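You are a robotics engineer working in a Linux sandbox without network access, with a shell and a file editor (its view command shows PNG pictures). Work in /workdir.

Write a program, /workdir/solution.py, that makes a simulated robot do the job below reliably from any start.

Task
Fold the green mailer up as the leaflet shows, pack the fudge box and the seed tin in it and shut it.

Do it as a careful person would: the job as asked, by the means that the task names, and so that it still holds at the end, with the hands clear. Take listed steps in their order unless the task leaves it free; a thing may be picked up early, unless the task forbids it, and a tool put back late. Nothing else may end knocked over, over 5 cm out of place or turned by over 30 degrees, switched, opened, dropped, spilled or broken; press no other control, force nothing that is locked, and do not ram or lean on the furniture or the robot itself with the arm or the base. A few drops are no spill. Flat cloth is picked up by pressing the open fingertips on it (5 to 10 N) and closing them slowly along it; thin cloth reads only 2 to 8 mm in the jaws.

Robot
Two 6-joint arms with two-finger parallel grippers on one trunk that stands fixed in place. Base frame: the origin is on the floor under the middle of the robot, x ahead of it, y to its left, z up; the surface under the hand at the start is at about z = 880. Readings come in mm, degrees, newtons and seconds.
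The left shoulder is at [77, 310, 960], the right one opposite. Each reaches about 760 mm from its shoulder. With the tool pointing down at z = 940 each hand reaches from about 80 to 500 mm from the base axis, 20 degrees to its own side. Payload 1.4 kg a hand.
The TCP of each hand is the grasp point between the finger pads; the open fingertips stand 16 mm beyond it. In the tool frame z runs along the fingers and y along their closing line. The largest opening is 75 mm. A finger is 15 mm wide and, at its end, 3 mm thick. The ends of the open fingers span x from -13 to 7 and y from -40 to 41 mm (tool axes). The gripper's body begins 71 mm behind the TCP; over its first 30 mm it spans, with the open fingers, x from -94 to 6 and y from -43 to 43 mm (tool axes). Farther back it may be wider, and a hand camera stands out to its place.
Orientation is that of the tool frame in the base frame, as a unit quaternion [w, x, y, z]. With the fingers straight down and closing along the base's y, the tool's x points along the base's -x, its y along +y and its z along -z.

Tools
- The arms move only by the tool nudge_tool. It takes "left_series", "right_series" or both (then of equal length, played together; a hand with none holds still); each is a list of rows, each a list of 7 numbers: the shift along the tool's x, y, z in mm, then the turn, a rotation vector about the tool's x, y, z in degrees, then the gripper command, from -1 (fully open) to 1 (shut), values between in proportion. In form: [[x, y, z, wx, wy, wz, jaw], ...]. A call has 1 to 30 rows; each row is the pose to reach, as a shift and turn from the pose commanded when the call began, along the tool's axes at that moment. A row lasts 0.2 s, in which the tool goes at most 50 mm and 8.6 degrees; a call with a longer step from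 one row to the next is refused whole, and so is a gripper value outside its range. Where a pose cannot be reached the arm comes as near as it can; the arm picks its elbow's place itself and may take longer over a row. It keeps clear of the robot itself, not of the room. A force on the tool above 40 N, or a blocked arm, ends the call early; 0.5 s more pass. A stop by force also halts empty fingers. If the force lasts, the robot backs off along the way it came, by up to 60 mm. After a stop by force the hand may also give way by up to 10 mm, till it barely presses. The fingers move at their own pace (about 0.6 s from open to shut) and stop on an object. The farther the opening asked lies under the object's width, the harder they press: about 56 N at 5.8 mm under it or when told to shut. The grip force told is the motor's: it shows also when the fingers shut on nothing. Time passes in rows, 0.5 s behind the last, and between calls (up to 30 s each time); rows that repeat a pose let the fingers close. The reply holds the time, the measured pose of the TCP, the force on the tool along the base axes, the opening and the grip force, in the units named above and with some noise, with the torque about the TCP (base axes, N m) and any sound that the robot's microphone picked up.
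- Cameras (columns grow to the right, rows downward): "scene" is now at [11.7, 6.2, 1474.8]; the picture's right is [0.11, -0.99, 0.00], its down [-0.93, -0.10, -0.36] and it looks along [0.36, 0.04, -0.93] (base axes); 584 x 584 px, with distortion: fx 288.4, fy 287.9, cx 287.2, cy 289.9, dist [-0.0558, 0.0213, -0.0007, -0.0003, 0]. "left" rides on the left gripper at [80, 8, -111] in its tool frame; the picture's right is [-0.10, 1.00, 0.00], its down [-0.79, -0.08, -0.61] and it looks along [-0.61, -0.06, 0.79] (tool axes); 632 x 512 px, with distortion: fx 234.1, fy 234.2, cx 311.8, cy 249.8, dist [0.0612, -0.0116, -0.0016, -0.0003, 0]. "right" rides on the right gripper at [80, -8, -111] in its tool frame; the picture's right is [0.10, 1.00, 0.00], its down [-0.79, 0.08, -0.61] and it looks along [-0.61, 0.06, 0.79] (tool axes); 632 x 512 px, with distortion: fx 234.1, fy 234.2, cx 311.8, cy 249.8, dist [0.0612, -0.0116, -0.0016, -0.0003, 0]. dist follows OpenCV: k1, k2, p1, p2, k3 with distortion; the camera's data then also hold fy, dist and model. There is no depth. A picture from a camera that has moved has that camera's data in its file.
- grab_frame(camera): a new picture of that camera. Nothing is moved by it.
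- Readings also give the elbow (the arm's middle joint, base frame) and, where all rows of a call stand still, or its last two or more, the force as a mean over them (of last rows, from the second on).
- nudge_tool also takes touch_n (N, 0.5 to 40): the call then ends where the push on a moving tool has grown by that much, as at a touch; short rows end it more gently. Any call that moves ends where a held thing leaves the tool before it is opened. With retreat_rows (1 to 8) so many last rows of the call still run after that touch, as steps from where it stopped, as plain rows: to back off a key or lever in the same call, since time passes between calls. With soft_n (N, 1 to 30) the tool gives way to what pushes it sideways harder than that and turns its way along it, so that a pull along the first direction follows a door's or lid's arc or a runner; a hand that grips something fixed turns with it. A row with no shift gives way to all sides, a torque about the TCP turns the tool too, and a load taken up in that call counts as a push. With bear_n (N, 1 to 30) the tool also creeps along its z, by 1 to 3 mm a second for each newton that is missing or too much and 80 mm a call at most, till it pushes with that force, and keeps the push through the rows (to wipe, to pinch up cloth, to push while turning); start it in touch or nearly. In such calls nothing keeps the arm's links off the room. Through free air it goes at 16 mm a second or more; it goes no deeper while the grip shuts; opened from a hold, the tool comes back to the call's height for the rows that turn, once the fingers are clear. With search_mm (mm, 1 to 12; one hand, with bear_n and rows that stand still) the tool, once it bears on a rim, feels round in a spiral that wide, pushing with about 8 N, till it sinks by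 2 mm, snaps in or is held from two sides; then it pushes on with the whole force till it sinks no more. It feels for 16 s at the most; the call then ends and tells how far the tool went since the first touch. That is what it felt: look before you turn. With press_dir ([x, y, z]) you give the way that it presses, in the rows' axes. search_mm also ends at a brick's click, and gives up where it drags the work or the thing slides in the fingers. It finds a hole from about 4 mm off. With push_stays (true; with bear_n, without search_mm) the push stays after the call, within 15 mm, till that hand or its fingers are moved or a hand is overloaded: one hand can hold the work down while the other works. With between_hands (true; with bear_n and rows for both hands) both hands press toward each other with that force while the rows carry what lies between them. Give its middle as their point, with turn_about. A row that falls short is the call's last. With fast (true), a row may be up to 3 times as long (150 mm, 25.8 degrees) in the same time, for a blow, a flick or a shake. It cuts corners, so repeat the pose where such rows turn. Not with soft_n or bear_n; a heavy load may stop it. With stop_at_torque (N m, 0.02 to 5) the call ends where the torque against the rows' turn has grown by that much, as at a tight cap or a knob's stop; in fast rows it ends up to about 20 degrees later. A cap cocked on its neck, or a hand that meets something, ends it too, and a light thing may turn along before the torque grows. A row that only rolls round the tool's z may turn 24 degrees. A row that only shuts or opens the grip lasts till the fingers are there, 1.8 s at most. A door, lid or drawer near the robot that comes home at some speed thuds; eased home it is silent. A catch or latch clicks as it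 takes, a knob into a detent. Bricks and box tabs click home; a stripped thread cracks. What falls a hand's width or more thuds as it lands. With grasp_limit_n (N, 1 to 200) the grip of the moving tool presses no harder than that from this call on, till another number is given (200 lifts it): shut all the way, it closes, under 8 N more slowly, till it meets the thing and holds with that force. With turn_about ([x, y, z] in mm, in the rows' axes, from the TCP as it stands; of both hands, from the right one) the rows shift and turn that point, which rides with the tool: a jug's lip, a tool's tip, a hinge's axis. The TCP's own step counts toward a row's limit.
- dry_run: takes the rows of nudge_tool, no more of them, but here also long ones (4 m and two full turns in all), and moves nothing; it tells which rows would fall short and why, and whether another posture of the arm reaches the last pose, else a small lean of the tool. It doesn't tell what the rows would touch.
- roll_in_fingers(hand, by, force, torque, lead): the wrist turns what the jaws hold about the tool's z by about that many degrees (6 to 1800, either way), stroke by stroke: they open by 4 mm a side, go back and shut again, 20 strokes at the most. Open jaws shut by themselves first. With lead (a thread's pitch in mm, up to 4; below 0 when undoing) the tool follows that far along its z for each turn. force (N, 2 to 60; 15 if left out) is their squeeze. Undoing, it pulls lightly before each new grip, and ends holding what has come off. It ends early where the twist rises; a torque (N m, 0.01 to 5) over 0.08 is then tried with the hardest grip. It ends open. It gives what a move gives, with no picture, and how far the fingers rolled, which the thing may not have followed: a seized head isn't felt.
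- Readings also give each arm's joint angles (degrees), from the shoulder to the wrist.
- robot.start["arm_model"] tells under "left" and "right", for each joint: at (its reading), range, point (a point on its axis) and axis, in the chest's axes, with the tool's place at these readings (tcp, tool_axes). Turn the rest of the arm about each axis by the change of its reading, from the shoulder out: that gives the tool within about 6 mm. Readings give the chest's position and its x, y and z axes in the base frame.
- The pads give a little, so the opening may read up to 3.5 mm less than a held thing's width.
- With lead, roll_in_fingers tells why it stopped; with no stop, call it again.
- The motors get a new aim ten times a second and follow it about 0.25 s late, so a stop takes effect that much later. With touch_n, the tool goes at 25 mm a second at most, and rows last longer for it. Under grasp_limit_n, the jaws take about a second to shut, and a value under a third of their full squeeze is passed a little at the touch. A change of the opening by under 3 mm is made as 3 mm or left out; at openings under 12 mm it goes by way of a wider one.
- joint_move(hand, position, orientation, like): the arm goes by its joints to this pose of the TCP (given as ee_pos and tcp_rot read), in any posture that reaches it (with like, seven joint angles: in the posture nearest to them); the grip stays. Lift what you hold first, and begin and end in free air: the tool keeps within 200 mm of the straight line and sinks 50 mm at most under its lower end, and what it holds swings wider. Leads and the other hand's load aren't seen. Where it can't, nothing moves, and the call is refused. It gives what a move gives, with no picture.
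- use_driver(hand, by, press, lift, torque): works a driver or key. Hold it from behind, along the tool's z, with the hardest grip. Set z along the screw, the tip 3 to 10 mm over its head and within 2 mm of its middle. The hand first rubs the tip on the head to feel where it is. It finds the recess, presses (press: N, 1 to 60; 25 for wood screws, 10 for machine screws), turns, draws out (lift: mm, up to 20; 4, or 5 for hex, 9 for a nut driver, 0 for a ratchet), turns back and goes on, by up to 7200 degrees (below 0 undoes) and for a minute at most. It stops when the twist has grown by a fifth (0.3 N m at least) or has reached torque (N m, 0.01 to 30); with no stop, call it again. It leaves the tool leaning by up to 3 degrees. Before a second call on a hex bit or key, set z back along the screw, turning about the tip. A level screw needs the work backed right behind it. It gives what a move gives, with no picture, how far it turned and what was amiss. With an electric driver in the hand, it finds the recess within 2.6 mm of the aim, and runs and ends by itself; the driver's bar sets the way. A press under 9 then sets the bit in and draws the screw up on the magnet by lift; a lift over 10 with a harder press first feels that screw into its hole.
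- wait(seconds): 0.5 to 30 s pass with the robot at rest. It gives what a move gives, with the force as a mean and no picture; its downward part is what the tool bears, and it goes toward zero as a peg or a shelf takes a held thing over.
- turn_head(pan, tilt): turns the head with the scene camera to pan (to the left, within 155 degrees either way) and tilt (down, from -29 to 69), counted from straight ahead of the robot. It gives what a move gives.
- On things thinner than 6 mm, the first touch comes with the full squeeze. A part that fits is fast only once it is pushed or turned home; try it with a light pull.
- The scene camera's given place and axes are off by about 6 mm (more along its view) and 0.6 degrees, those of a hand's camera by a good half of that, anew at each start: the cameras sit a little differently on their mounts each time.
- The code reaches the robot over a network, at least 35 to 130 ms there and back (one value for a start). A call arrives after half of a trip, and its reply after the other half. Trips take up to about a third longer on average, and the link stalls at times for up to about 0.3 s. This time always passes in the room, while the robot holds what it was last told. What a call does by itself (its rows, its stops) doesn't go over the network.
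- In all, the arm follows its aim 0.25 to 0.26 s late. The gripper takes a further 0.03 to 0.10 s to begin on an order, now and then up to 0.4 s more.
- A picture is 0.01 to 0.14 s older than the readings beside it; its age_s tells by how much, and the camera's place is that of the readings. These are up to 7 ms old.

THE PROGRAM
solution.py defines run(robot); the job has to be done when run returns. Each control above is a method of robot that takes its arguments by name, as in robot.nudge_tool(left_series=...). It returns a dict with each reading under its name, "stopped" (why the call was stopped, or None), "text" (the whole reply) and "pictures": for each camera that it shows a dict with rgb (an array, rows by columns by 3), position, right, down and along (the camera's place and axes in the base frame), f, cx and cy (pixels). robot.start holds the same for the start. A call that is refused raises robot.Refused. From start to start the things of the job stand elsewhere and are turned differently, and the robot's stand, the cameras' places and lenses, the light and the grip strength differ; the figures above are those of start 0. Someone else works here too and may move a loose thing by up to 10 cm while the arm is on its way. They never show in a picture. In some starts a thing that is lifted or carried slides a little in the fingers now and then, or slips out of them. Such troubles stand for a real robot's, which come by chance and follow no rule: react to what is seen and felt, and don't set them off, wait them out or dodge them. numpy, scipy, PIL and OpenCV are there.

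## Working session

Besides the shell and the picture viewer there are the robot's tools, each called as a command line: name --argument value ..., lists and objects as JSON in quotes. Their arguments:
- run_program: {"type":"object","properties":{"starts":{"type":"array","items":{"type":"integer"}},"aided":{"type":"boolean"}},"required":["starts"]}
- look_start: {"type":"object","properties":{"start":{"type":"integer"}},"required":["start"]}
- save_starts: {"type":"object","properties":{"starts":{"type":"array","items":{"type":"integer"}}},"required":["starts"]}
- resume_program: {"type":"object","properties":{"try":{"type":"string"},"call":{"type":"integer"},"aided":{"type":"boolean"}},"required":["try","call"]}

Start 0 reads:
t: 0.0
left_ee_pos: [273.0, 443.7, 1016.4]
left_tcp_rot: [0.0, -0.003, 1.0, 0.004]
left_force: [-0.2, 0.4, -1.2]
left_ft_torque: [0.05, -0.02, 0.01]
left_width: 75.0
left_finger_force: 0.1
left_joint angles: [-29.0, 5.2, 0.0, 90.9, 83.7, 90.4, -28.8]
left_elbow: [99.0, 320.9, 1223.1]
right_ee_pos: [246.7, -478.3, 989.3]
right_tcp_rot: [-0.001, 0.003, 1.0, -0.004]
right_force: [0.9, -0.4, 0.0]
right_ft_torque: [-0.03, -0.01, -0.01]
right_width: 75.0
right_finger_force: 0.1
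right_joint angles: [-37.5, 4.0, 0.0, 98.4, 77.4, 90.5, -37.1]
right_elbow: [91.2, -323.0, 1223.1]
chest position: [-0.1, 0.1, 959.9]
chest axes: [[1.0, 0.0, 0.0], [0.0, 1.0, 0.0], [0.0, 0.0, 1.0]]
head pan, tilt: [6.2, 68.8]
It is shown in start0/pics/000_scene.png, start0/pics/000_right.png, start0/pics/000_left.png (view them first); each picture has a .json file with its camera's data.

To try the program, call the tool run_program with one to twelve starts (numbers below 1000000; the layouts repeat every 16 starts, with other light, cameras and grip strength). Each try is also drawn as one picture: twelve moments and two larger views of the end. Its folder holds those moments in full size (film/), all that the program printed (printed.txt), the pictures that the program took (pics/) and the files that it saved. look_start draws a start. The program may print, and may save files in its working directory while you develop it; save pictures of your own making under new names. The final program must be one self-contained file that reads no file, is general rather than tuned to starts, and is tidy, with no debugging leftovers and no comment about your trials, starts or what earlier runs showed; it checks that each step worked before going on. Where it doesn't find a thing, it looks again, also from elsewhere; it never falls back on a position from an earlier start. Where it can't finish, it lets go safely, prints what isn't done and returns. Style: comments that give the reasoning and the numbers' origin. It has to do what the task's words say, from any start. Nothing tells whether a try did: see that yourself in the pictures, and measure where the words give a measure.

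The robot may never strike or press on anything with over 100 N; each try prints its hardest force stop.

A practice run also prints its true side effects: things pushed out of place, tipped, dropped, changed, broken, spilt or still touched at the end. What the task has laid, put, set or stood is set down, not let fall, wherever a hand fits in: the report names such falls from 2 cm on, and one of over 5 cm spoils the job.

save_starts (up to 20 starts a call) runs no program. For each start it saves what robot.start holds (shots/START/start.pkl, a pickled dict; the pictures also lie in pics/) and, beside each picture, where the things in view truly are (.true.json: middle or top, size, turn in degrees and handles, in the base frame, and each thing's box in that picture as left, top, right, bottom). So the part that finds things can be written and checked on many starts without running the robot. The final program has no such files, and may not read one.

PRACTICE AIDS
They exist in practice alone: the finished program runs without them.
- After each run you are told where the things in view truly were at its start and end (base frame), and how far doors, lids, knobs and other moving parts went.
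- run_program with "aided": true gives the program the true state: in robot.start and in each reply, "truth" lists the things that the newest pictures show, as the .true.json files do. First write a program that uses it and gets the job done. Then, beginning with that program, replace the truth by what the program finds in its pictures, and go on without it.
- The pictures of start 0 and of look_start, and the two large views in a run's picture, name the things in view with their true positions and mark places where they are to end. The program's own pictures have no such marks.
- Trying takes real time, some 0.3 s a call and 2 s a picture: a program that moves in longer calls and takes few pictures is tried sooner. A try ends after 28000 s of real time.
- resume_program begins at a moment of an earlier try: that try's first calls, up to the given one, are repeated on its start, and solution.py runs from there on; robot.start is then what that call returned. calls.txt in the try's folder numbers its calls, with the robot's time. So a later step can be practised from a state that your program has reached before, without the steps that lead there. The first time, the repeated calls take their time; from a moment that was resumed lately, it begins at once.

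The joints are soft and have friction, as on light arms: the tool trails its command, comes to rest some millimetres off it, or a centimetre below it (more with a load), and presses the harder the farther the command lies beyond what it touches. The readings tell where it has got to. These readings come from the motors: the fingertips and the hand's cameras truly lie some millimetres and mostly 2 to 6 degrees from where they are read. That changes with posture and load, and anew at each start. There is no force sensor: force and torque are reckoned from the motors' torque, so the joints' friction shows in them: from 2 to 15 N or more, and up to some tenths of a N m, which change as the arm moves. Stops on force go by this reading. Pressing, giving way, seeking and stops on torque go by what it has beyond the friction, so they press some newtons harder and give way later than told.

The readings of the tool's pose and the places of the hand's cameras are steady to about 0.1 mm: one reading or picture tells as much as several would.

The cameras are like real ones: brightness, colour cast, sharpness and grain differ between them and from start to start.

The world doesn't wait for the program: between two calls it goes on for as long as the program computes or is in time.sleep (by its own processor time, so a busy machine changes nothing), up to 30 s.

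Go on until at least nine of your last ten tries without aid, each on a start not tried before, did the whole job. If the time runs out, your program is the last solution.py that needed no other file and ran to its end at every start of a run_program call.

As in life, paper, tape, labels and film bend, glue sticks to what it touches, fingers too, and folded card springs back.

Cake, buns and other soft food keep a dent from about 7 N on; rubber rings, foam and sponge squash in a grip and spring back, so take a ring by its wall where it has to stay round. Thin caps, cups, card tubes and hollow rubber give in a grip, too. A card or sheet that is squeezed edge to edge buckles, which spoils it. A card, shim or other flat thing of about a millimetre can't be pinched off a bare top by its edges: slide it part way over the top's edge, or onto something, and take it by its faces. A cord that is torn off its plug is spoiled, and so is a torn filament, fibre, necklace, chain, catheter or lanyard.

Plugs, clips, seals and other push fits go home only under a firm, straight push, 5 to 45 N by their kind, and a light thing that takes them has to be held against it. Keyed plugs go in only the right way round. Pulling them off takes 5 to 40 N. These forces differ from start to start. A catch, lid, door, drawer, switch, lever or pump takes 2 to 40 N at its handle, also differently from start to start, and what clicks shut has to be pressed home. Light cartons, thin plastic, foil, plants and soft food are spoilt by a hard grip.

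```bash
cd /workdir; ls -laR . | head -60; nproc; free -g; python3 -c "import cv2, scipy, numpy; print(cv2.__version__, scipy.__version__, numpy.__version__)"
```

```text
.:
total 16
drwxr-xr-x  4 agent agent 4096 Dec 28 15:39 .
drwxr-xr-x 22 root  root  4096 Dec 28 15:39 ..
drwxr-xr-x  2 agent agent 4096 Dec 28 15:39 pics
drwxr-xr-x  3 agent agent 4096 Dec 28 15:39 start0

./pics:
total 8
drwxr-xr-x 2 agent agent 4096 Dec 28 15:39 .
drwxr-xr-x 4 agent agent 4096 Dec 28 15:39 ..

./start0:
total 12
drwxr-xr-x 3 agent agent 4096 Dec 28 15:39 .
drwxr-xr-x 4 agent agent 4096 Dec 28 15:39 ..
drwxr-xr-x 2 agent agent 4096 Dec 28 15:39 pics

./start0/pics:
total 1360
drwxr-xr-x 2 agent agent   4096 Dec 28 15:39 .
drwxr-xr-x 3 agent agent   4096 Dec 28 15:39 ..
-rw-r--r-- 1 agent agent    276 Jan  1  1970 000_left.json
-rw-r--r-- 1 agent agent 448063 Jan  1  1970 000_left.png
-rw-r--r-- 1 agent agent    277 Jan  1  1970 000_right.json
-rw-r--r-- 1 agent agent 445124 Jan  1  1970 000_right.png
-rw-r--r-- 1 agent agent    271 Jan  1  1970 000_scene.json
-rw-r--r-- 1 agent agent 474753 Jan  1  1970 000_scene.png
2
               total        used        free      shared  buff/cache   available
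Mem:               3           0           3           0           0           3
Swap:              0           0           0
4.12.0 1.16.1 2.3.5
```

View /workdir/start0/pics/000_scene.png

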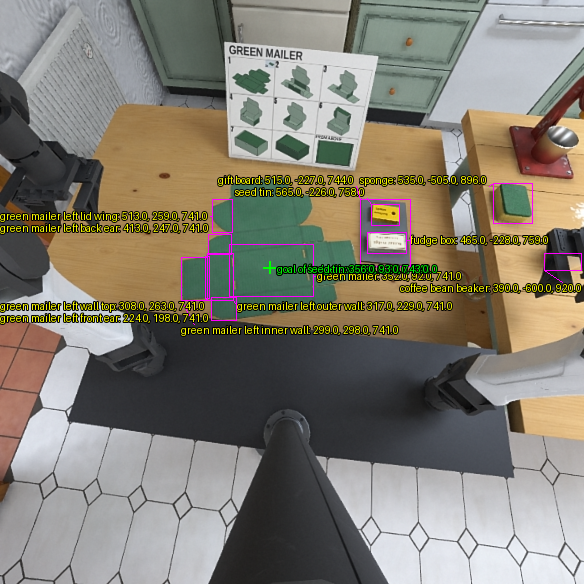

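View /workdir/start0/pics/000_left.png

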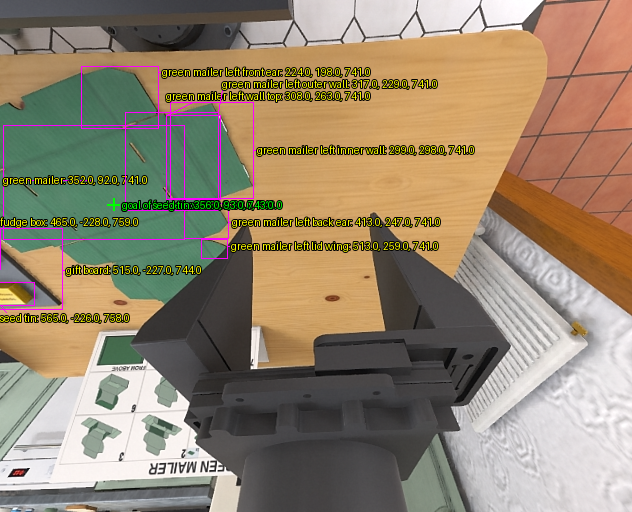

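View /workdir/start0/pics/000_right.png

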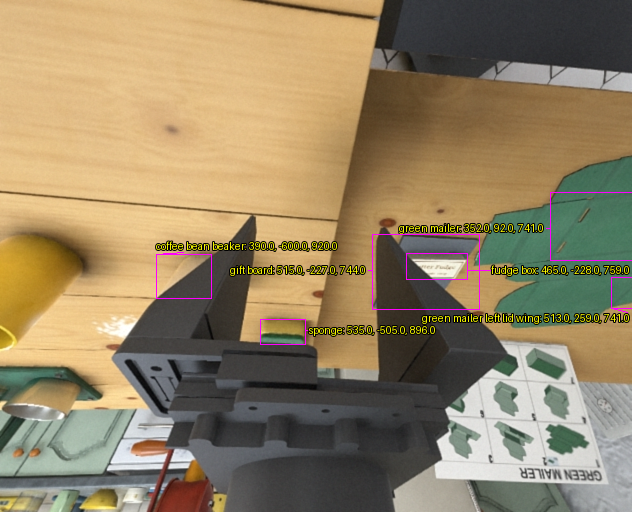

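save_starts --starts '[0,1,2,3,4,5,6,7,8,9,10,11,12,13,14,15]'

```text
shots/0: start.pkl, pics/000_scene.true.json, pics/000_right.true.json, pics/000_left.true.json
shots/1: start.pkl, pics/000_scene.true.json, pics/000_right.true.json, pics/000_left.true.json
shots/2: start.pkl, pics/000_scene.true.json, pics/000_right.true.json, pics/000_left.true.json
shots/3: start.pkl, pics/000_scene.true.json, pics/000_right.true.json, pics/000_left.true.json
shots/4: start.pkl, pics/000_scene.true.json, pics/000_right.true.json, pics/000_left.true.json
shots/5: start.pkl, pics/000_scene.true.json, pics/000_right.true.json, pics/000_left.true.json
shots/6: start.pkl, pics/000_scene.true.json, pics/000_right.true.json, pics/000_left.true.json
shots/7: start.pkl, pics/000_scene.true.json, pics/000_right.true.json, pics/000_left.true.json
shots/8: start.pkl, pics/000_scene.true.json, pics/000_right.true.json, pics/000_left.true.json
shots/9: start.pkl, pics/000_scene.true.json, pics/000_right.true.json, pics/000_left.true.json
shots/10: start.pkl, pics/000_scene.true.json, pics/000_right.true.json, pics/000_left.true.json
shots/11: start.pkl, pics/000_scene.true.json, pics/000_right.true.json, pics/000_left.true.json
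shots/12: start.pkl, pics/000_scene.true.json, pics/000_right.true.json, pics/000_left.true.json
shots/13: start.pkl, pics/000_scene.true.json, pics/000_right.true.json, pics/000_left.true.json
shots/14: start.pkl, pics/000_scene.true.json, pics/000_right.true.json, pics/000_left.true.json
shots/15: start.pkl, pics/000_scene.true.json, pics/000_right.true.json, pics/000_left.true.json
```

```bash
cd /workdir; cat start0/pics/*.json; ls -R shots | head -40
```

```text
{"position": [191.7, 449.8, 1127.4], "right": [0.093, 0.9956, 0.0078], "down": [0.7887, -0.0784, 0.6098], "along": [0.6078, -0.0506, -0.7926], "f": 234.1, "cx": 311.8, "cy": 249.8, "fy": 234.2, "dist": [0.0612, -0.0116, -0.0016, -0.0003, 0], "model": "radial", "age_s": 0.047}{"position": [165.4, -484.5, 1101.1], "right": [-0.0917, 0.9957, -0.008], "down": [0.7896, 0.0777, 0.6087], "along": [0.6067, 0.0495, -0.7934], "f": 234.1, "cx": 311.8, "cy": 249.8, "fy": 234.2, "dist": [0.0612, -0.0116, -0.0016, -0.0003, 0], "model": "radial", "age_s": 0.034}{"position": [11.7, 6.2, 1474.8], "right": [0.1075, -0.9942, 0.0], "down": [-0.9266, -0.1002, -0.3624], "along": [0.3603, 0.039, -0.932], "f": 288.4, "cx": 287.2, "cy": 289.9, "fy": 287.9, "dist": [-0.0558, 0.0213, -0.0007, -0.0003, 0], "model": "radial", "age_s": 0.039}shots:
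0
1
10
11
12
13
14
15
2
3
4
5
6
7
8
9

shots/0:
pics
start.pkl

shots/0/pics:
000_left.json
000_left.png
000_left.true.json
000_right.json
000_right.png
000_right.true.json
000_scene.json
000_scene.png
000_scene.true.json

shots/1:
pics
start.pkl

shots/1/pics:
000_left.json
000_left.png
```

```bash
cd /workdir; cat shots/0/pics/000_scene.true.json; echo; python3 -c "
import pickle
d=pickle.load(open('shots/0/start.pkl','rb'))
for k,v in d.items():
    if k=='pictures':
        for c,p in v.items(): print(c,{a:(b if a!='rgb' else b.shape) for a,b in p.items()})
    else: print(k,v)
"
```

```text
{"time_s": 0.0, "things": [{"name": "green mailer", "centre": [352.0, 92.0, 741.0], "size": [216.0, 133.0, 3.0], "yaw": -76.0, "tilt": 0, "foot_top_z": [740.0, 743.0], "box": [229, 244, 313, 296]}, {"name": "fudge box", "centre": [465.0, -228.0, 759.0], "size": [105.0, 50.0, 20.0], "yaw": 94.0, "tilt": 0, "foot_top_z": [749.0, 769.0], "box": [367, 232, 406, 253]}, {"name": "green mailer inside", "top": [356.0, 93.0, 743.0], "size": [172.0, 106.0], "yaw": -76.0}, {"name": "seed tin", "centre": [565.0, -226.0, 758.0], "size": [80.0, 52.0, 19.0], "yaw": 87.0, "tilt": 0, "foot_top_z": [749.0, 768.0], "box": [371, 204, 399, 225]}, {"name": "coffee bean beaker", "centre": [390.0, -600.0, 920.0], "size": [72.0, 72.0, 80.0], "yaw": 90.0, "tilt": 0, "foot_top_z": [880.0, 960.0], "box": [544, 253, 581, 270]}, {"name": "sponge", "centre": [535.0, -505.0, 896.0], "corners": [[489.0, -533.0, 883.0], [579.0, -536.0, 883.0], [581.0, -477.0, 883.0], [491.0, -473.0, 897.0]], "top_z": 912.0, "box": [493, 183, 532, 223]}, {"name": "green mailer left inner wall", "centre": [299.0, 298.0, 741.0], "handles": [[293.0, 321.0, 741.0]], "moves": "turns", "axis": [0.97, 0.25, 0.0], "pivot": [307.0, 267.0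, 741.0], "now": 0.0, "shut_open": [90.0, 0.0], "box": [181, 257, 207, 300]}, {"name": "green mailer left wall top", "centre": [308.0, 263.0, 741.0], "moves": "turns", "axis": [0.97, 0.25, 0.0], "pivot": [309.0, 260.0, 741.0], "now": 0.0, "shut_open": [90.0, 0.0], "box": [205, 256, 209, 298]}, {"name": "green mailer left outer wall", "centre": [317.0, 229.0, 741.0], "moves": "turns", "axis": [0.97, 0.25, 0.0], "pivot": [325.0, 197.0, 741.0], "now": 0.0, "shut_open": [90.0, 0.0], "box": [207, 253, 233, 300]}, {"name": "green mailer left back ear", "centre": [413.0, 247.0, 741.0], "handles": [[403.0, 270.0, 741.0]], "moves": "turns", "axis": [0.97, 0.25, 0.0], "pivot": [423.0, 219.0, 741.0], "now": 0.0, "shut_open": [90.0, 0.0], "box": [208, 234, 231, 254]}, {"name": "green mailer left front ear", "centre": [224.0, 198.0, 741.0], "handles": [[222.0, 223.0, 741.0]], "moves": "turns", "axis": [0.97, 0.25, 0.0], "pivot": [229.0, 169.0, 741.0], "now": -0.0, "shut_open": [90.0, 0.0], "box": [211, 297, 236, 320]}, {"name": "green mailer left lid wing", "centre": [513.0, 259.0, 741.0], "handles": [[521.0, 286.0, 741.0]], "moves": "turns", "axis": [0.97, 0.25, 0.0], "pivot": [517.0, 235.0, 741.0], "now": 0.0, "shut_open": [90.0, 0.0], "box": [212, 199, 232, 232]}, {"name": "gift board", "centre": [515.0, -227.0, 744.0], "size": [140.0, 220.0, 9.0], "yaw": 91.0, "tilt": 0, "foot_top_z": [740.0, 749.0], "box": [360, 199, 410, 266]}]}
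stopped None
text t: 0.0
left_ee_pos: [273.0, 443.7, 1016.4]
left_tcp_rot: [0.0, -0.003, 1.0, 0.004]
left_force: [-0.2, 0.4, -1.2]
left_ft_torque: [0.05, -0.02, 0.01]
left_width: 75.0
left_finger_force: 0.1
left_joint angles: [-29.0, 5.2, 0.0, 90.9, 83.7, 90.4, -28.8]
left_elbow: [99.0, 320.9, 1223.1]
right_ee_pos: [246.7, -478.3, 989.3]
right_tcp_rot: [-0.001, 0.003, 1.0, -0.004]
right_force: [0.9, -0.4, 0.0]
right_ft_torque: [-0.03, -0.01, -0.01]
right_width: 75.0
right_finger_force: 0.1
right_joint angles: [-37.5, 4.0, 0.0, 98.4, 77.4, 90.5, -37.1]
right_elbow: [91.2, -323.0, 1223.1]
chest position: [-0.1, 0.1, 959.9]
chest axes: [[1.0, 0.0, 0.0], [0.0, 1.0, 0.0], [0.0, 0.0, 1.0]]
head pan, tilt: [6.2, 68.8]
t 0.0
left_ee_pos [273.0, 443.7, 1016.4]
left_tcp_rot [0.0, -0.003, 1.0, 0.004]
left_force [-0.2, 0.4, -1.2]
left_ft_torque [0.05, -0.02, 0.01]
left_width 75.0
left_finger_force 0.1
left_joint angles [-29.0, 5.2, 0.0, 90.9, 83.7, 90.4, -28.8]
left_elbow [99.0, 320.9, 1223.1]
right_ee_pos [246.7, -478.3, 989.3]
right_tcp_rot [-0.001, 0.003, 1.0, -0.004]
right_force [0.9, -0.4, 0.0]
right_ft_torque [-0.03, -0.01, -0.01]
right_width 75.0
right_finger_force 0.1
right_joint angles [-37.5, 4.0, 0.0, 98.4, 77.4, 90.5, -37.1]
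right_elbow [91.2, -323.0, 1223.1]
chest position [-0.1, 0.1, 959.9]
chest axes [[1.0, 0.0, 0.0], [0.0, 1.0, 0.0], [0.0, 0.0, 1.0]]
head pan, tilt [6.2, 68.8]
scene {'position': array([  11.7,    6.2, 1474.8]), 'right': array([ 0.1075, -0.9942,  0.    ]), 'down': array([-0.9266, -0.1002, -0.3624]), 'along': array([ 0.3603,  0.039 , -0.932 ]), 'f': 288.4, 'cx': 287.2, 'cy': 289.9, 'fy': 287.9, 'dist': array([-0.0558,  0.0213, -0.0007, -0.0003,  0.    ]), 'model': 'radial', 'age_s': 0.039, 'rgb': (584, 584, 3)}
right {'position': array([ 165.4, -484.5, 1101.1]), 'right': array([-0.0917,  0.9957, -0.008 ]), 'down': array([0.7896, 0.0777, 0.6087]), 'along': array([ 0.6067,  0.0495, -0.7934]), 'f': 234.1, 'cx': 311.8, 'cy': 249.8, 'fy': 234.2, 'dist': array([ 0.0612, -0.0116, -0.0016, -0.0003,  0.    ]), 'model': 'radial', 'age_s': 0.034, 'rgb': (512, 632, 3)}
left {'position': array([ 191.7,  449.8, 1127.4]), 'right': array([0.093 , 0.9956, 0.0078]), 'down': array([ 0.7887, -0.0784,  0.6098]), 'along': array([ 0.6078, -0.0506, -0.7926]), 'f': 234.1, 'cx': 311.8, 'cy': 249.8, 'fy': 234.2, 'dist': array([ 0.0612, -0.0116, -0.0016, -0.0003,  0.    ]), 'model': 'radial', 'age_s': 0.047, 'rgb': (512, 632, 3)}
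arm_model {'left': {'at': [-29.03, 5.22, 0.0, 90.86, 83.74, 90.4, -28.77], 'range': [[-148.0, 173.0], [-88.0, 118.0], [0.0, 0.0], [2.0, 175.0], [-88.0, 88.0], [2.0, 178.0], [-118.0, 118.0]], 'point': [[60.0, 300.0, -40.9], [77.5, 309.7, 0.0], [77.5, 309.7, 0.0], [98.5, 321.3, 262.9], [317.1, 442.6, 296.6], [351.8, 461.9, 222.7], [317.2, 443.0, 187.3]], 'axis': [[0.0, 0.0, -1.0], [-0.4852, 0.8744, 0.0], [0.0, 0.0, 0.0], [-0.4852, 0.8744, 0.0], [-0.4852, 0.8744, 0.0], [0.8744, 0.4852, 0.0031], [0.0008, -0.0077, 1.0]], 'slides': [False, False, False, False, False, False, False], 'tcp': [273.1, 443.8, 56.4], 'tool_axes': [[-1.0, -0.0045, 0.0007], [-0.0045, 1.0, 0.0077], [-0.0008, 0.0077, -1.0]]}, 'right': {'at': [-37.46, 4.02, 0.0, 98.36, 77.42, 90.48, -37.14], 'range': [[-148.0, 173.0], [-88.0, 118.0], [0.0, 0.0], [2.0, 175.0], [-88.0, 88.0], [2.0, 178.0], [-118.0, 118.0]], 'point': [[60.0, -300.0, -40.9], [75.9, -312.1, 0.0], [75.9, -312.1, 0.0], [90.6, -323.4, 263.4], [290.7, -476.8, 269.4], [322.3, -501.0, 195.6], [290.9, -477.2, 160.1]], 'axis': [[0.0, 0.0, 1.0], [0.6082, 0.7938, 0.0], [0.0, 0.0, 0.0], [0.6082, 0.7938, 0.0], [0.6082, 0.7938, 0.0], [-0.7938, 0.6082, -0.0036], [-0.0023, -0.0088, -1.0]], 'slides': [False, False, False, False, False, False, False], 'tcp': [246.6, -478.2, 29.2], 'tool_axes': [[-1.0, 0.0055, 0.0022], [0.0055, 0.9999, -0.0088], [-0.0023, -0.0088, -1.0]]}}
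```

```bash
cd /workdir; mkdir -p v; python3 -c "
from PIL import Image
W=Image.new('RGB',(584*3,584*2))
for k in range(3):
  W=Image.new('RGB',(584*3,584*2))
  for i in range(6):
    s=k*6+i
    if s>15: break
    W.paste(Image.open(f'shots/{s}/pics/000_scene.png'),(584*(i%3),584*(i//3)))
  W.save(f'v/all{k}.png')
"
```

```text
(no output)
```

View /workdir/v/all0.png

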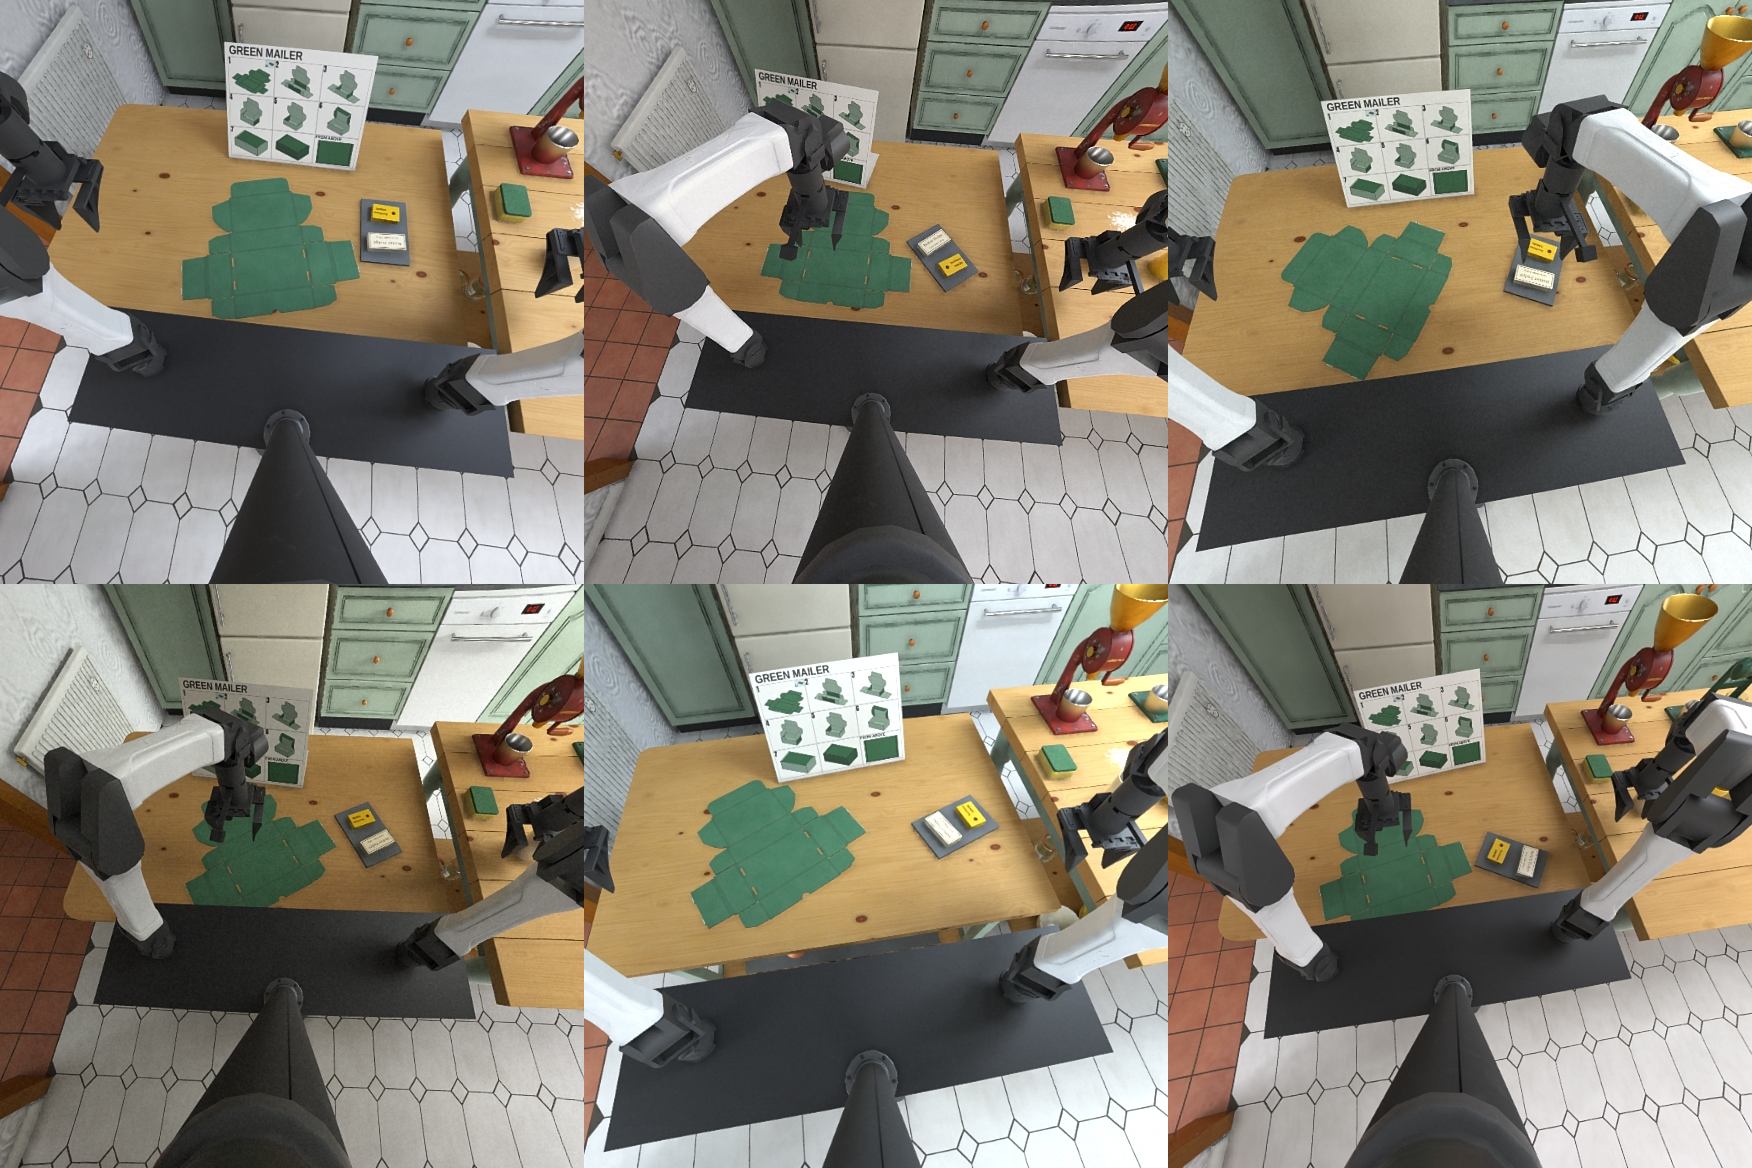

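View /workdir/v/all1.png

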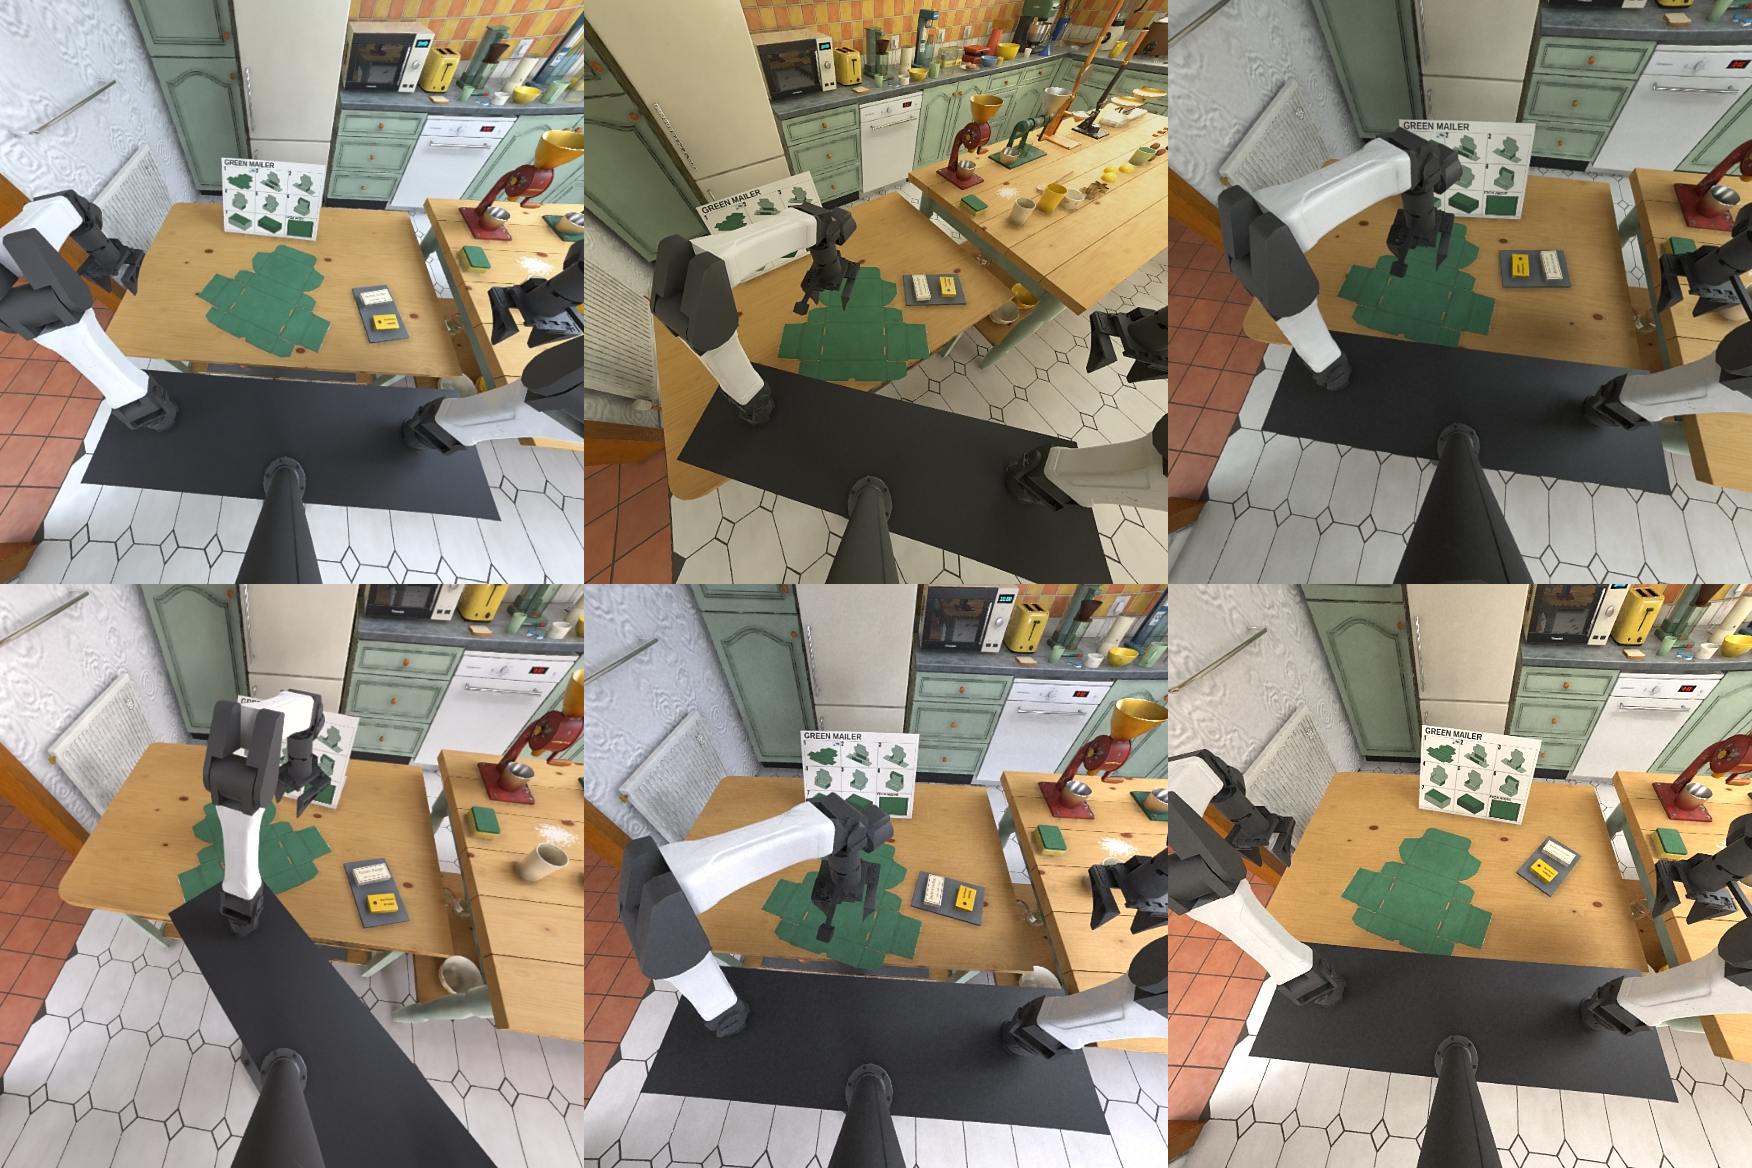

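View /workdir/v/all2.png

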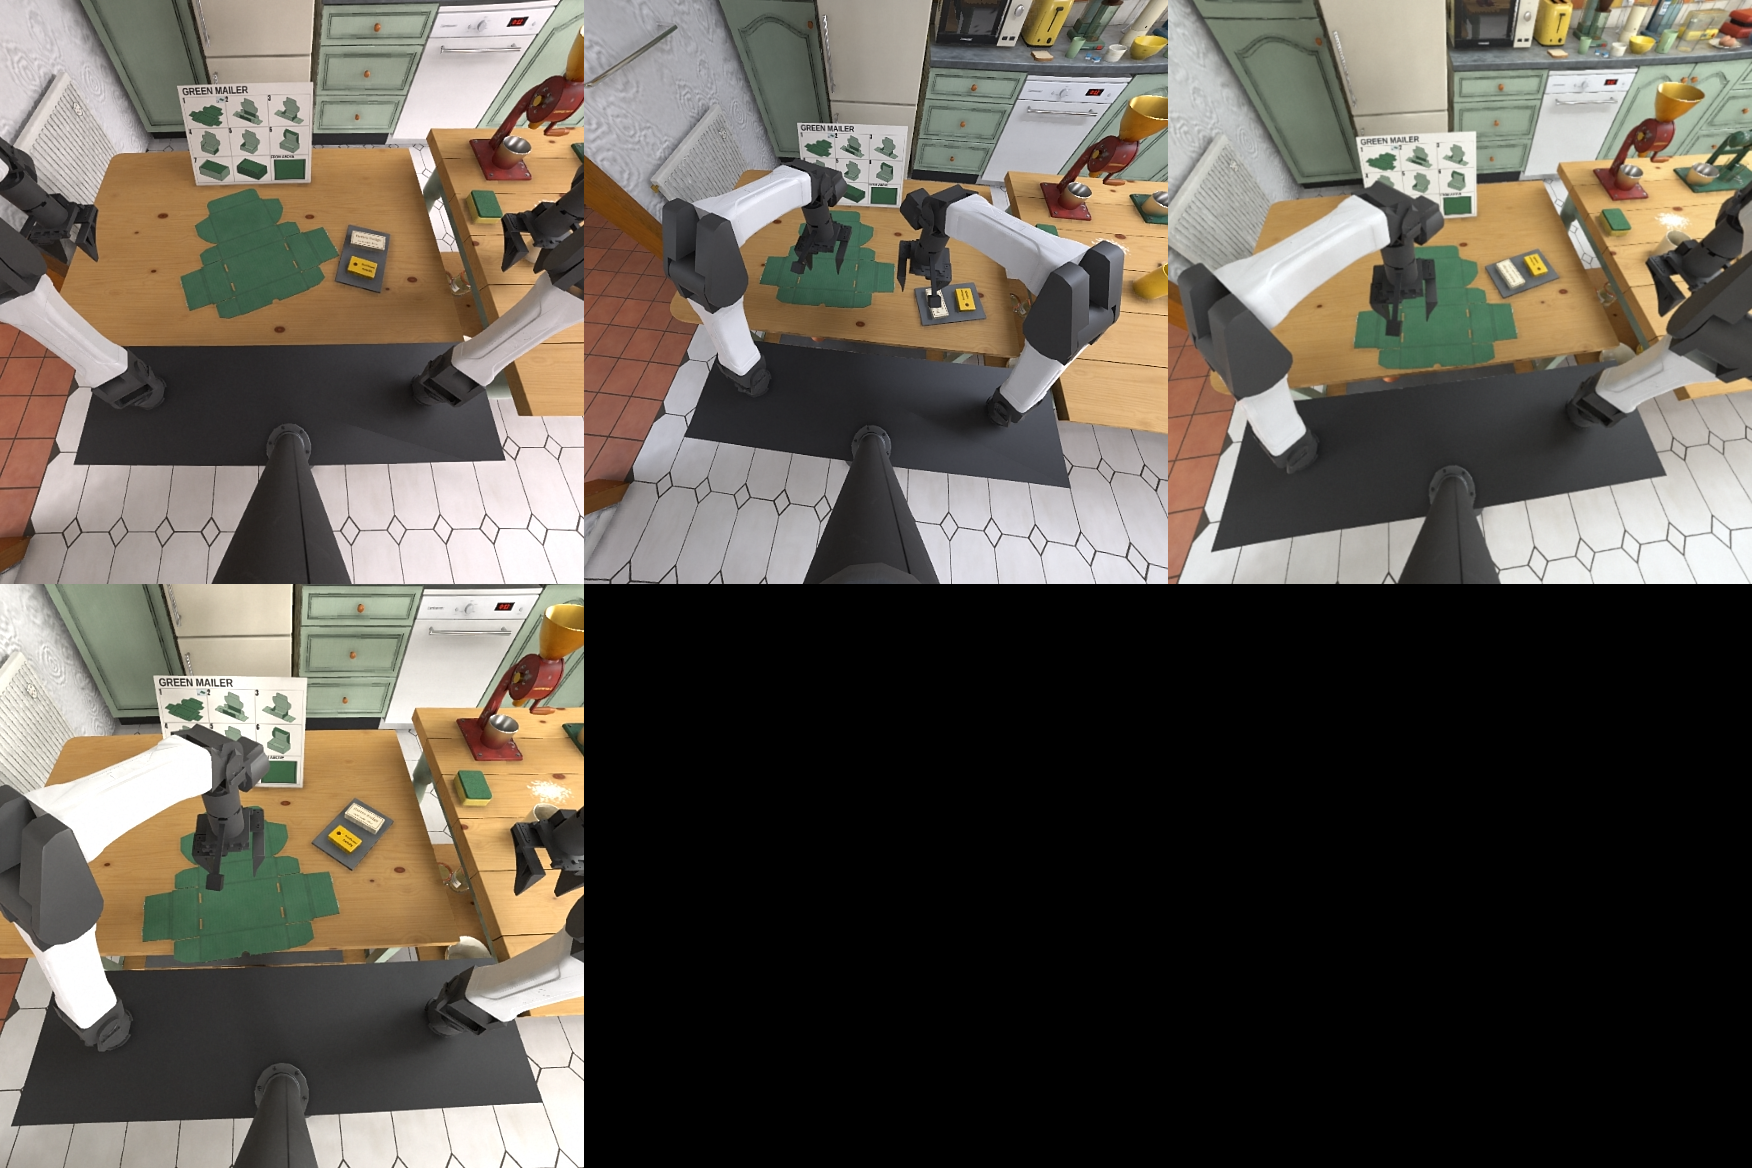

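```bash
cd /workdir; python3 -c "
import json,pickle
for s in range(16):
    d=pickle.load(open(f'shots/{s}/start.pkl','rb'))
    print('---',s,d['left_ee_pos'],d['right_ee_pos'],d['head pan, tilt'],d['chest position'])
    T={}
    for c in ['scene','left','right']:
        for t in json.load(open(f'shots/{s}/pics/000_{c}.true.json'))['things']: T[t['name']]=t
    for n,t in T.items():
        if 'mailer l' in n or 'mailer r' in n: continue
        print('  ',n,t.get('centre',t.get('top')),t.get('size'),t.get('yaw'))
    print('  ',[n[13:] for n in T if 'mailer l' in n or 'mailer r' in n])
"
```

```text
--- 0 [273.0, 443.7, 1016.4] [246.7, -478.3, 989.3] [6.2, 68.8] [-0.1, 0.1, 959.9]
   green mailer [352.0, 92.0, 741.0] [216.0, 133.0, 3.0] -76.0
   fudge box [465.0, -228.0, 759.0] [105.0, 50.0, 20.0] 94.0
   green mailer inside [356.0, 93.0, 743.0] [172.0, 106.0] -76.0
   seed tin [565.0, -226.0, 758.0] [80.0, 52.0, 19.0] 87.0
   coffee bean beaker [390.0, -600.0, 920.0] [72.0, 72.0, 80.0] 90.0
   sponge [535.0, -505.0, 896.0] None None
   gift board [515.0, -227.0, 744.0] [140.0, 220.0, 9.0] 91.0
   ['left inner wall', 'left wall top', 'left outer wall', 'left back ear', 'left front ear', 'left lid wing']
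--- 1 [297.1, 155.1, 1001.8] [267.6, -459.2, 953.1] [5.7, 68.4] [0.2, -0.0, 960.0]
   green mailer [369.0, 151.0, 741.0] [216.0, 133.0, 3.0] -92.0
   fudge box [481.0, -165.0, 759.0] [105.0, 50.0, 20.0] -50.0
   green mailer inside [373.0, 151.0, 743.0] [172.0, 106.0] -92.0
   seed tin [401.0, -225.0, 758.0] [80.0, 52.0, 19.0] -57.0
   coffee bean beaker [390.0, -600.0, 920.0] [72.0, 72.0, 80.0] 90.0
   green mailer front wall [270.0, 154.0, 741.0] None None
   sponge [535.0, -505.0, 896.0] None None
   green mailer back wall [468.0, 149.0, 741.0] None None
   ['left front ear', 'right front ear', 'left outer wall', 'right outer wall', 'left wall top', 'right wall top', 'left back ear', 'right back ear']
--- 2 [353.7, 485.3, 951.3] [321.8, -228.8, 1000.7] [-8.5, 62.7] [-0.0, -0.3, 959.9]
   green mailer [428.0, 110.0, 741.0] [216.0, 133.0, 3.0] -31.0
   fudge box [400.0, -291.0, 759.0] [105.0, 50.0, 20.0] 65.0
   green mailer inside [430.0, 114.0, 743.0] [172.0, 106.0] -31.0
   seed tin [488.0, -338.0, 758.0] [80.0, 52.0, 19.0] 58.0
   gift board [444.0, -314.0, 744.0] [140.0, 220.0, 9.0] 62.0
   green mailer tuck flap [579.0, 358.0, 741.0] None None
   green mailer front wall [376.0, 26.0, 741.0] None None
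   green mailer back wall [479.0, 195.0, 741.0] None None
   ['left lid wing', 'left back ear', 'lid', 'left inner wall', 'left wall top', 'right front ear', 'left outer wall', 'left front ear']
--- 3 [315.1, 111.2, 953.2] [293.7, -561.1, 953.9] [2.3, 68.2] [0.1, 0.0, 960.0]
   green mailer [331.0, 84.0, 741.0] [216.0, 133.0, 3.0] -59.0
   fudge box [416.0, -285.0, 759.0] [105.0, 50.0, 20.0] 120.0
   green mailer inside [335.0, 86.0, 743.0] [172.0, 106.0] -59.0
   seed tin [505.0, -240.0, 758.0] [80.0, 52.0, 19.0] 113.0
   coffee bean beaker [340.0, -650.0, 920.0] [72.0, 72.0, 80.0] 90.0
   sponge [485.0, -555.0, 896.0] None None
   green mailer back wall [416.0, 135.0, 741.0] None None
   green mailer front wall [247.0, 33.0, 741.0] None None
   ['left outer wall', 'left back ear', 'left wall top', 'left front ear', 'left inner wall', 'right outer wall', 'lid', 'right back ear']
--- 4 [343.1, 505.3, 952.1] [250.5, -480.1, 953.7] [-9.7, 62.3] [-0.1, -0.0, 959.8]
   green mailer [484.0, 166.0, 741.0] [216.0, 133.0, 3.0] -62.0
   fudge box [507.0, -293.0, 759.0] [105.0, 50.0, 20.0] 24.0
   green mailer inside [487.0, 168.0, 743.0] [172.0, 106.0] -62.0
   seed tin [543.0, -386.0, 758.0] [80.0, 52.0, 19.0] 17.0
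   coffee bean beaker [440.0, -700.0, 920.0] [72.0, 72.0, 80.0] 90.0
   sponge [585.0, -605.0, 896.0] None None
   gift board [525.0, -340.0, 744.0] [140.0, 220.0, 9.0] 21.0
   green mailer back wall [572.0, 212.0, 741.0] None None
   green mailer front wall [397.0, 120.0, 741.0] None None
   ['left inner wall', 'left wall top', 'left outer wall', 'left back ear', 'left front ear', 'left lid wing', 'lid']
--- 5 [320.6, 98.2, 952.7] [313.8, -538.4, 952.8] [-8.9, 68.8] [-0.3, 0.0, 960.1]
   green mailer [310.0, 138.0, 741.0] [216.0, 133.0, 3.0] -79.0
   fudge box [300.0, -295.0, 759.0] [105.0, 50.0, 20.0] 153.0
   green mailer inside [314.0, 138.0, 743.0] [172.0, 106.0] -79.0
   seed tin [350.0, -209.0, 758.0] [80.0, 52.0, 19.0] 146.0
   coffee bean beaker [390.0, -650.0, 920.0] [72.0, 72.0, 80.0] 90.0
   sponge [535.0, -555.0, 896.0] None None
   green mailer back wall [407.0, 157.0, 741.0] None None
   green mailer front wall [213.0, 118.0, 741.0] None None
   ['right outer wall', 'right back ear', 'right wall top', 'right front ear', 'left outer wall', 'right inner wall', 'left back ear', 'lid']
--- 6 [350.0, 490.3, 951.3] [240.2, -483.7, 1012.9] [3.6, 57.0] [0.1, -0.1, 960.0]
   green mailer [430.0, 118.0, 741.0] [216.0, 133.0, 3.0] -112.0
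   fudge box [493.0, -295.0, 759.0] [105.0, 50.0, 20.0] -76.0
   green mailer inside [434.0, 117.0, 743.0] [172.0, 106.0] -112.0
   seed tin [395.0, -315.0, 758.0] [80.0, 52.0, 19.0] -83.0
   coffee bean beaker [440.0, -700.0, 920.0] [72.0, 72.0, 80.0] 90.0
   gift board [444.0, -305.0, 744.0] [140.0, 220.0, 9.0] -79.0
   sponge [585.0, -605.0, 896.0] None None
   green mailer front wall [339.0, 156.0, 741.0] None None
   ['left front ear', 'left inner wall', 'left wall top', 'left outer wall', 'left back ear']
--- 7 [337.8, 204.3, 954.0] [279.0, -436.1, 1004.3] [13.7, 54.6] [-0.0, 0.1, 960.1]
   green mailer [334.0, 149.0, 741.0] [216.0, 133.0, 3.0] -77.0
   fudge box [591.0, -39.0, 759.0] [105.0, 50.0, 20.0] 18.0
   green mailer inside [338.0, 150.0, 743.0] [172.0, 106.0] -77.0
   seed tin [616.0, -136.0, 758.0] [80.0, 52.0, 19.0] 11.0
   green mailer back wall [431.0, 172.0, 741.0] None None
   green mailer front wall [238.0, 127.0, 741.0] None None
   ['left outer wall', 'left back ear', 'left wall top', 'left front ear', 'left inner wall', 'lid', 'right outer wall', 'left lid wing', 'right back ear', 'right front ear']
--- 8 [307.6, 129.8, 990.3] [273.7, -442.0, 977.7] [7.5, 64.0] [-0.1, -0.1, 960.0]
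   green mailer [329.0, 183.0, 741.0] [216.0, 133.0, 3.0] -98.0
   fudge box [489.0, -235.0, 759.0] [105.0, 50.0, 20.0] -169.0
   green mailer inside [333.0, 183.0, 743.0] [172.0, 106.0] -98.0
   seed tin [476.0, -136.0, 758.0] [80.0, 52.0, 19.0] -176.0
   coffee bean beaker [340.0, -650.0, 920.0] [72.0, 72.0, 80.0] 90.0
   sponge [485.0, -555.0, 896.0] None None
   green mailer front wall [231.0, 196.0, 741.0] None None
   green mailer back wall [427.0, 170.0, 741.0] None None
   ['right outer wall', 'right front ear', 'right wall top', 'right back ear', 'right inner wall', 'left outer wall', 'left front ear', 'lid']
--- 9 [320.8, 470.3, 952.8] [314.4, -347.2, 973.0] [52.7, 59.8] [-0.1, 0.1, 960.0]
   green mailer [213.0, 495.0, 741.0] [216.0, 133.0, 3.0] -12.0
   fudge box [468.0, 237.0, 759.0] [105.0, 50.0, 20.0] -25.0
   green mailer inside [214.0, 499.0, 743.0] [172.0, 106.0] -12.0
   seed tin [421.0, 148.0, 758.0] [80.0, 52.0, 19.0] -32.0
   green mailer front wall [192.0, 399.0, 741.0] None None
   green mailer back wall [234.0, 592.0, 741.0] None None
   ['right outer wall', 'right wall top', 'right front ear', 'right back ear', 'right inner wall', 'right lid wing', 'lid', 'left outer wall', 'left back ear', 'left wall top']
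--- 10 [264.0, 73.4, 973.7] [252.0, -467.9, 1020.1] [3.6, 55.6] [-0.0, 0.1, 960.1]
   green mailer [365.0, 118.0, 741.0] [216.0, 133.0, 3.0] -105.0
   fudge box [465.0, -172.0, 759.0] [105.0, 50.0, 20.0] -11.0
   green mailer inside [369.0, 117.0, 743.0] [172.0, 106.0] -105.0
   seed tin [441.0, -269.0, 758.0] [80.0, 52.0, 19.0] -18.0
   green mailer front wall [270.0, 143.0, 741.0] None None
   coffee bean beaker [440.0, -600.0, 920.0] [72.0, 72.0, 80.0] 90.0
   green mailer back wall [461.0, 93.0, 741.0] None None
   sponge [585.0, -505.0, 896.0] None None
   ['right front ear', 'right outer wall', 'right wall top', 'right inner wall', 'right back ear', 'left front ear', 'left outer wall', 'left wall top']
--- 11 [335.9, 512.9, 954.0] [253.5, -470.1, 980.1] [4.0, 59.5] [0.1, 0.0, 960.1]
   green mailer [336.0, 166.0, 741.0] [216.0, 133.0, 3.0] -106.0
   fudge box [569.0, -320.0, 759.0] [105.0, 50.0, 20.0] -125.0
   green mailer inside [340.0, 165.0, 743.0] [172.0, 106.0] -106.0
   seed tin [490.0, -259.0, 758.0] [80.0, 52.0, 19.0] -132.0
   coffee bean beaker [390.0, -700.0, 920.0] [72.0, 72.0, 80.0] 90.0
   sponge [535.0, -605.0, 896.0] None None
   green mailer front wall [241.0, 193.0, 741.0] None None
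   gift board [530.0, -289.0, 744.0] [140.0, 220.0, 9.0] -128.0
   green mailer back wall [432.0, 139.0, 741.0] None None
   ['left inner wall', 'left wall top', 'left front ear', 'left outer wall', 'left back ear', 'left lid wing']
--- 12 [347.9, 493.5, 954.0] [303.4, -552.9, 953.9] [-0.3, 65.9] [0.1, 0.0, 960.1]
   green mailer [440.0, 82.0, 741.0] [216.0, 133.0, 3.0] -68.0
   fudge box [514.0, -257.0, 759.0] [105.0, 50.0, 20.0] -104.0
   green mailer inside [444.0, 84.0, 743.0] [172.0, 106.0] -68.0
   seed tin [419.0, -227.0, 758.0] [80.0, 52.0, 19.0] -111.0
   coffee bean beaker [390.0, -650.0, 920.0] [72.0, 72.0, 80.0] 90.0
   sponge [535.0, -555.0, 896.0] None None
   gift board [467.0, -242.0, 744.0] [140.0, 220.0, 9.0] -107.0
   grounds cup [720.0, -680.0, 920.0] [80.0, 80.0, 60.0] 90.0
   ['left inner wall', 'left wall top', 'left back ear', 'left outer wall', 'left lid wing', 'left front ear']
--- 13 [356.2, 170.1, 954.0] [321.6, -86.9, 954.3] [6.1, 61.7] [0.1, 0.1, 960.1]
   green mailer [466.0, 216.0, 741.0] [216.0, 133.0, 3.0] -88.0
   fudge box [380.0, -174.0, 759.0] [105.0, 50.0, 20.0] 16.0
   green mailer inside [470.0, 217.0, 743.0] [172.0, 106.0] -88.0
   seed tin [402.0, -271.0, 758.0] [80.0, 52.0, 19.0] 9.0
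   green mailer front wall [367.0, 213.0, 741.0] None None
   gift board [391.0, -222.0, 744.0] [140.0, 220.0, 9.0] 13.0
   green mailer back wall [565.0, 220.0, 741.0] None None
   ['right front ear', 'right outer wall', 'left front ear', 'right inner wall', 'right wall top', 'left outer wall', 'right back ear', 'left wall top', 'left back ear']
--- 14 [269.3, 43.8, 1000.2] [209.6, -514.0, 1019.5] [-6.8, 57.4] [-0.1, 0.1, 960.0]
   green mailer [367.0, 2.0, 741.0] [216.0, 133.0, 3.0] -93.0
   fudge box [516.0, -264.0, 759.0] [105.0, 50.0, 20.0] 18.0
   green mailer inside [371.0, 1.0, 743.0] [172.0, 106.0] -93.0
   seed tin [542.0, -361.0, 758.0] [80.0, 52.0, 19.0] 11.0
   green mailer front wall [268.0, 7.0, 741.0] None None
   coffee bean beaker [440.0, -700.0, 920.0] [72.0, 72.0, 80.0] 90.0
   green mailer back wall [466.0, -4.0, 741.0] None None
   ['left front ear', 'left outer wall', 'left wall top', 'right front ear', 'left inner wall', 'right outer wall', 'left back ear', 'right wall top', 'right back ear']
--- 15 [324.5, 79.3, 953.2] [247.2, -475.3, 994.6] [-2.3, 61.1] [0.1, 0.0, 960.0]
   green mailer [346.0, 95.0, 741.0] [216.0, 133.0, 3.0] -83.0
   fudge box [601.0, -256.0, 759.0] [105.0, 50.0, 20.0] -129.0
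   green mailer inside [350.0, 96.0, 743.0] [172.0, 106.0] -83.0
   seed tin [527.0, -189.0, 758.0] [80.0, 52.0, 19.0] -136.0
   green mailer front wall [248.0, 83.0, 741.0] None None
   coffee bean beaker [440.0, -600.0, 920.0] [72.0, 72.0, 80.0] 90.0
   green mailer back wall [444.0, 107.0, 741.0] None None
   ['right outer wall', 'right front ear', 'left outer wall', 'left front ear', 'right wall top', 'right back ear', 'left back ear', 'left wall top', 'right inner wall']
```

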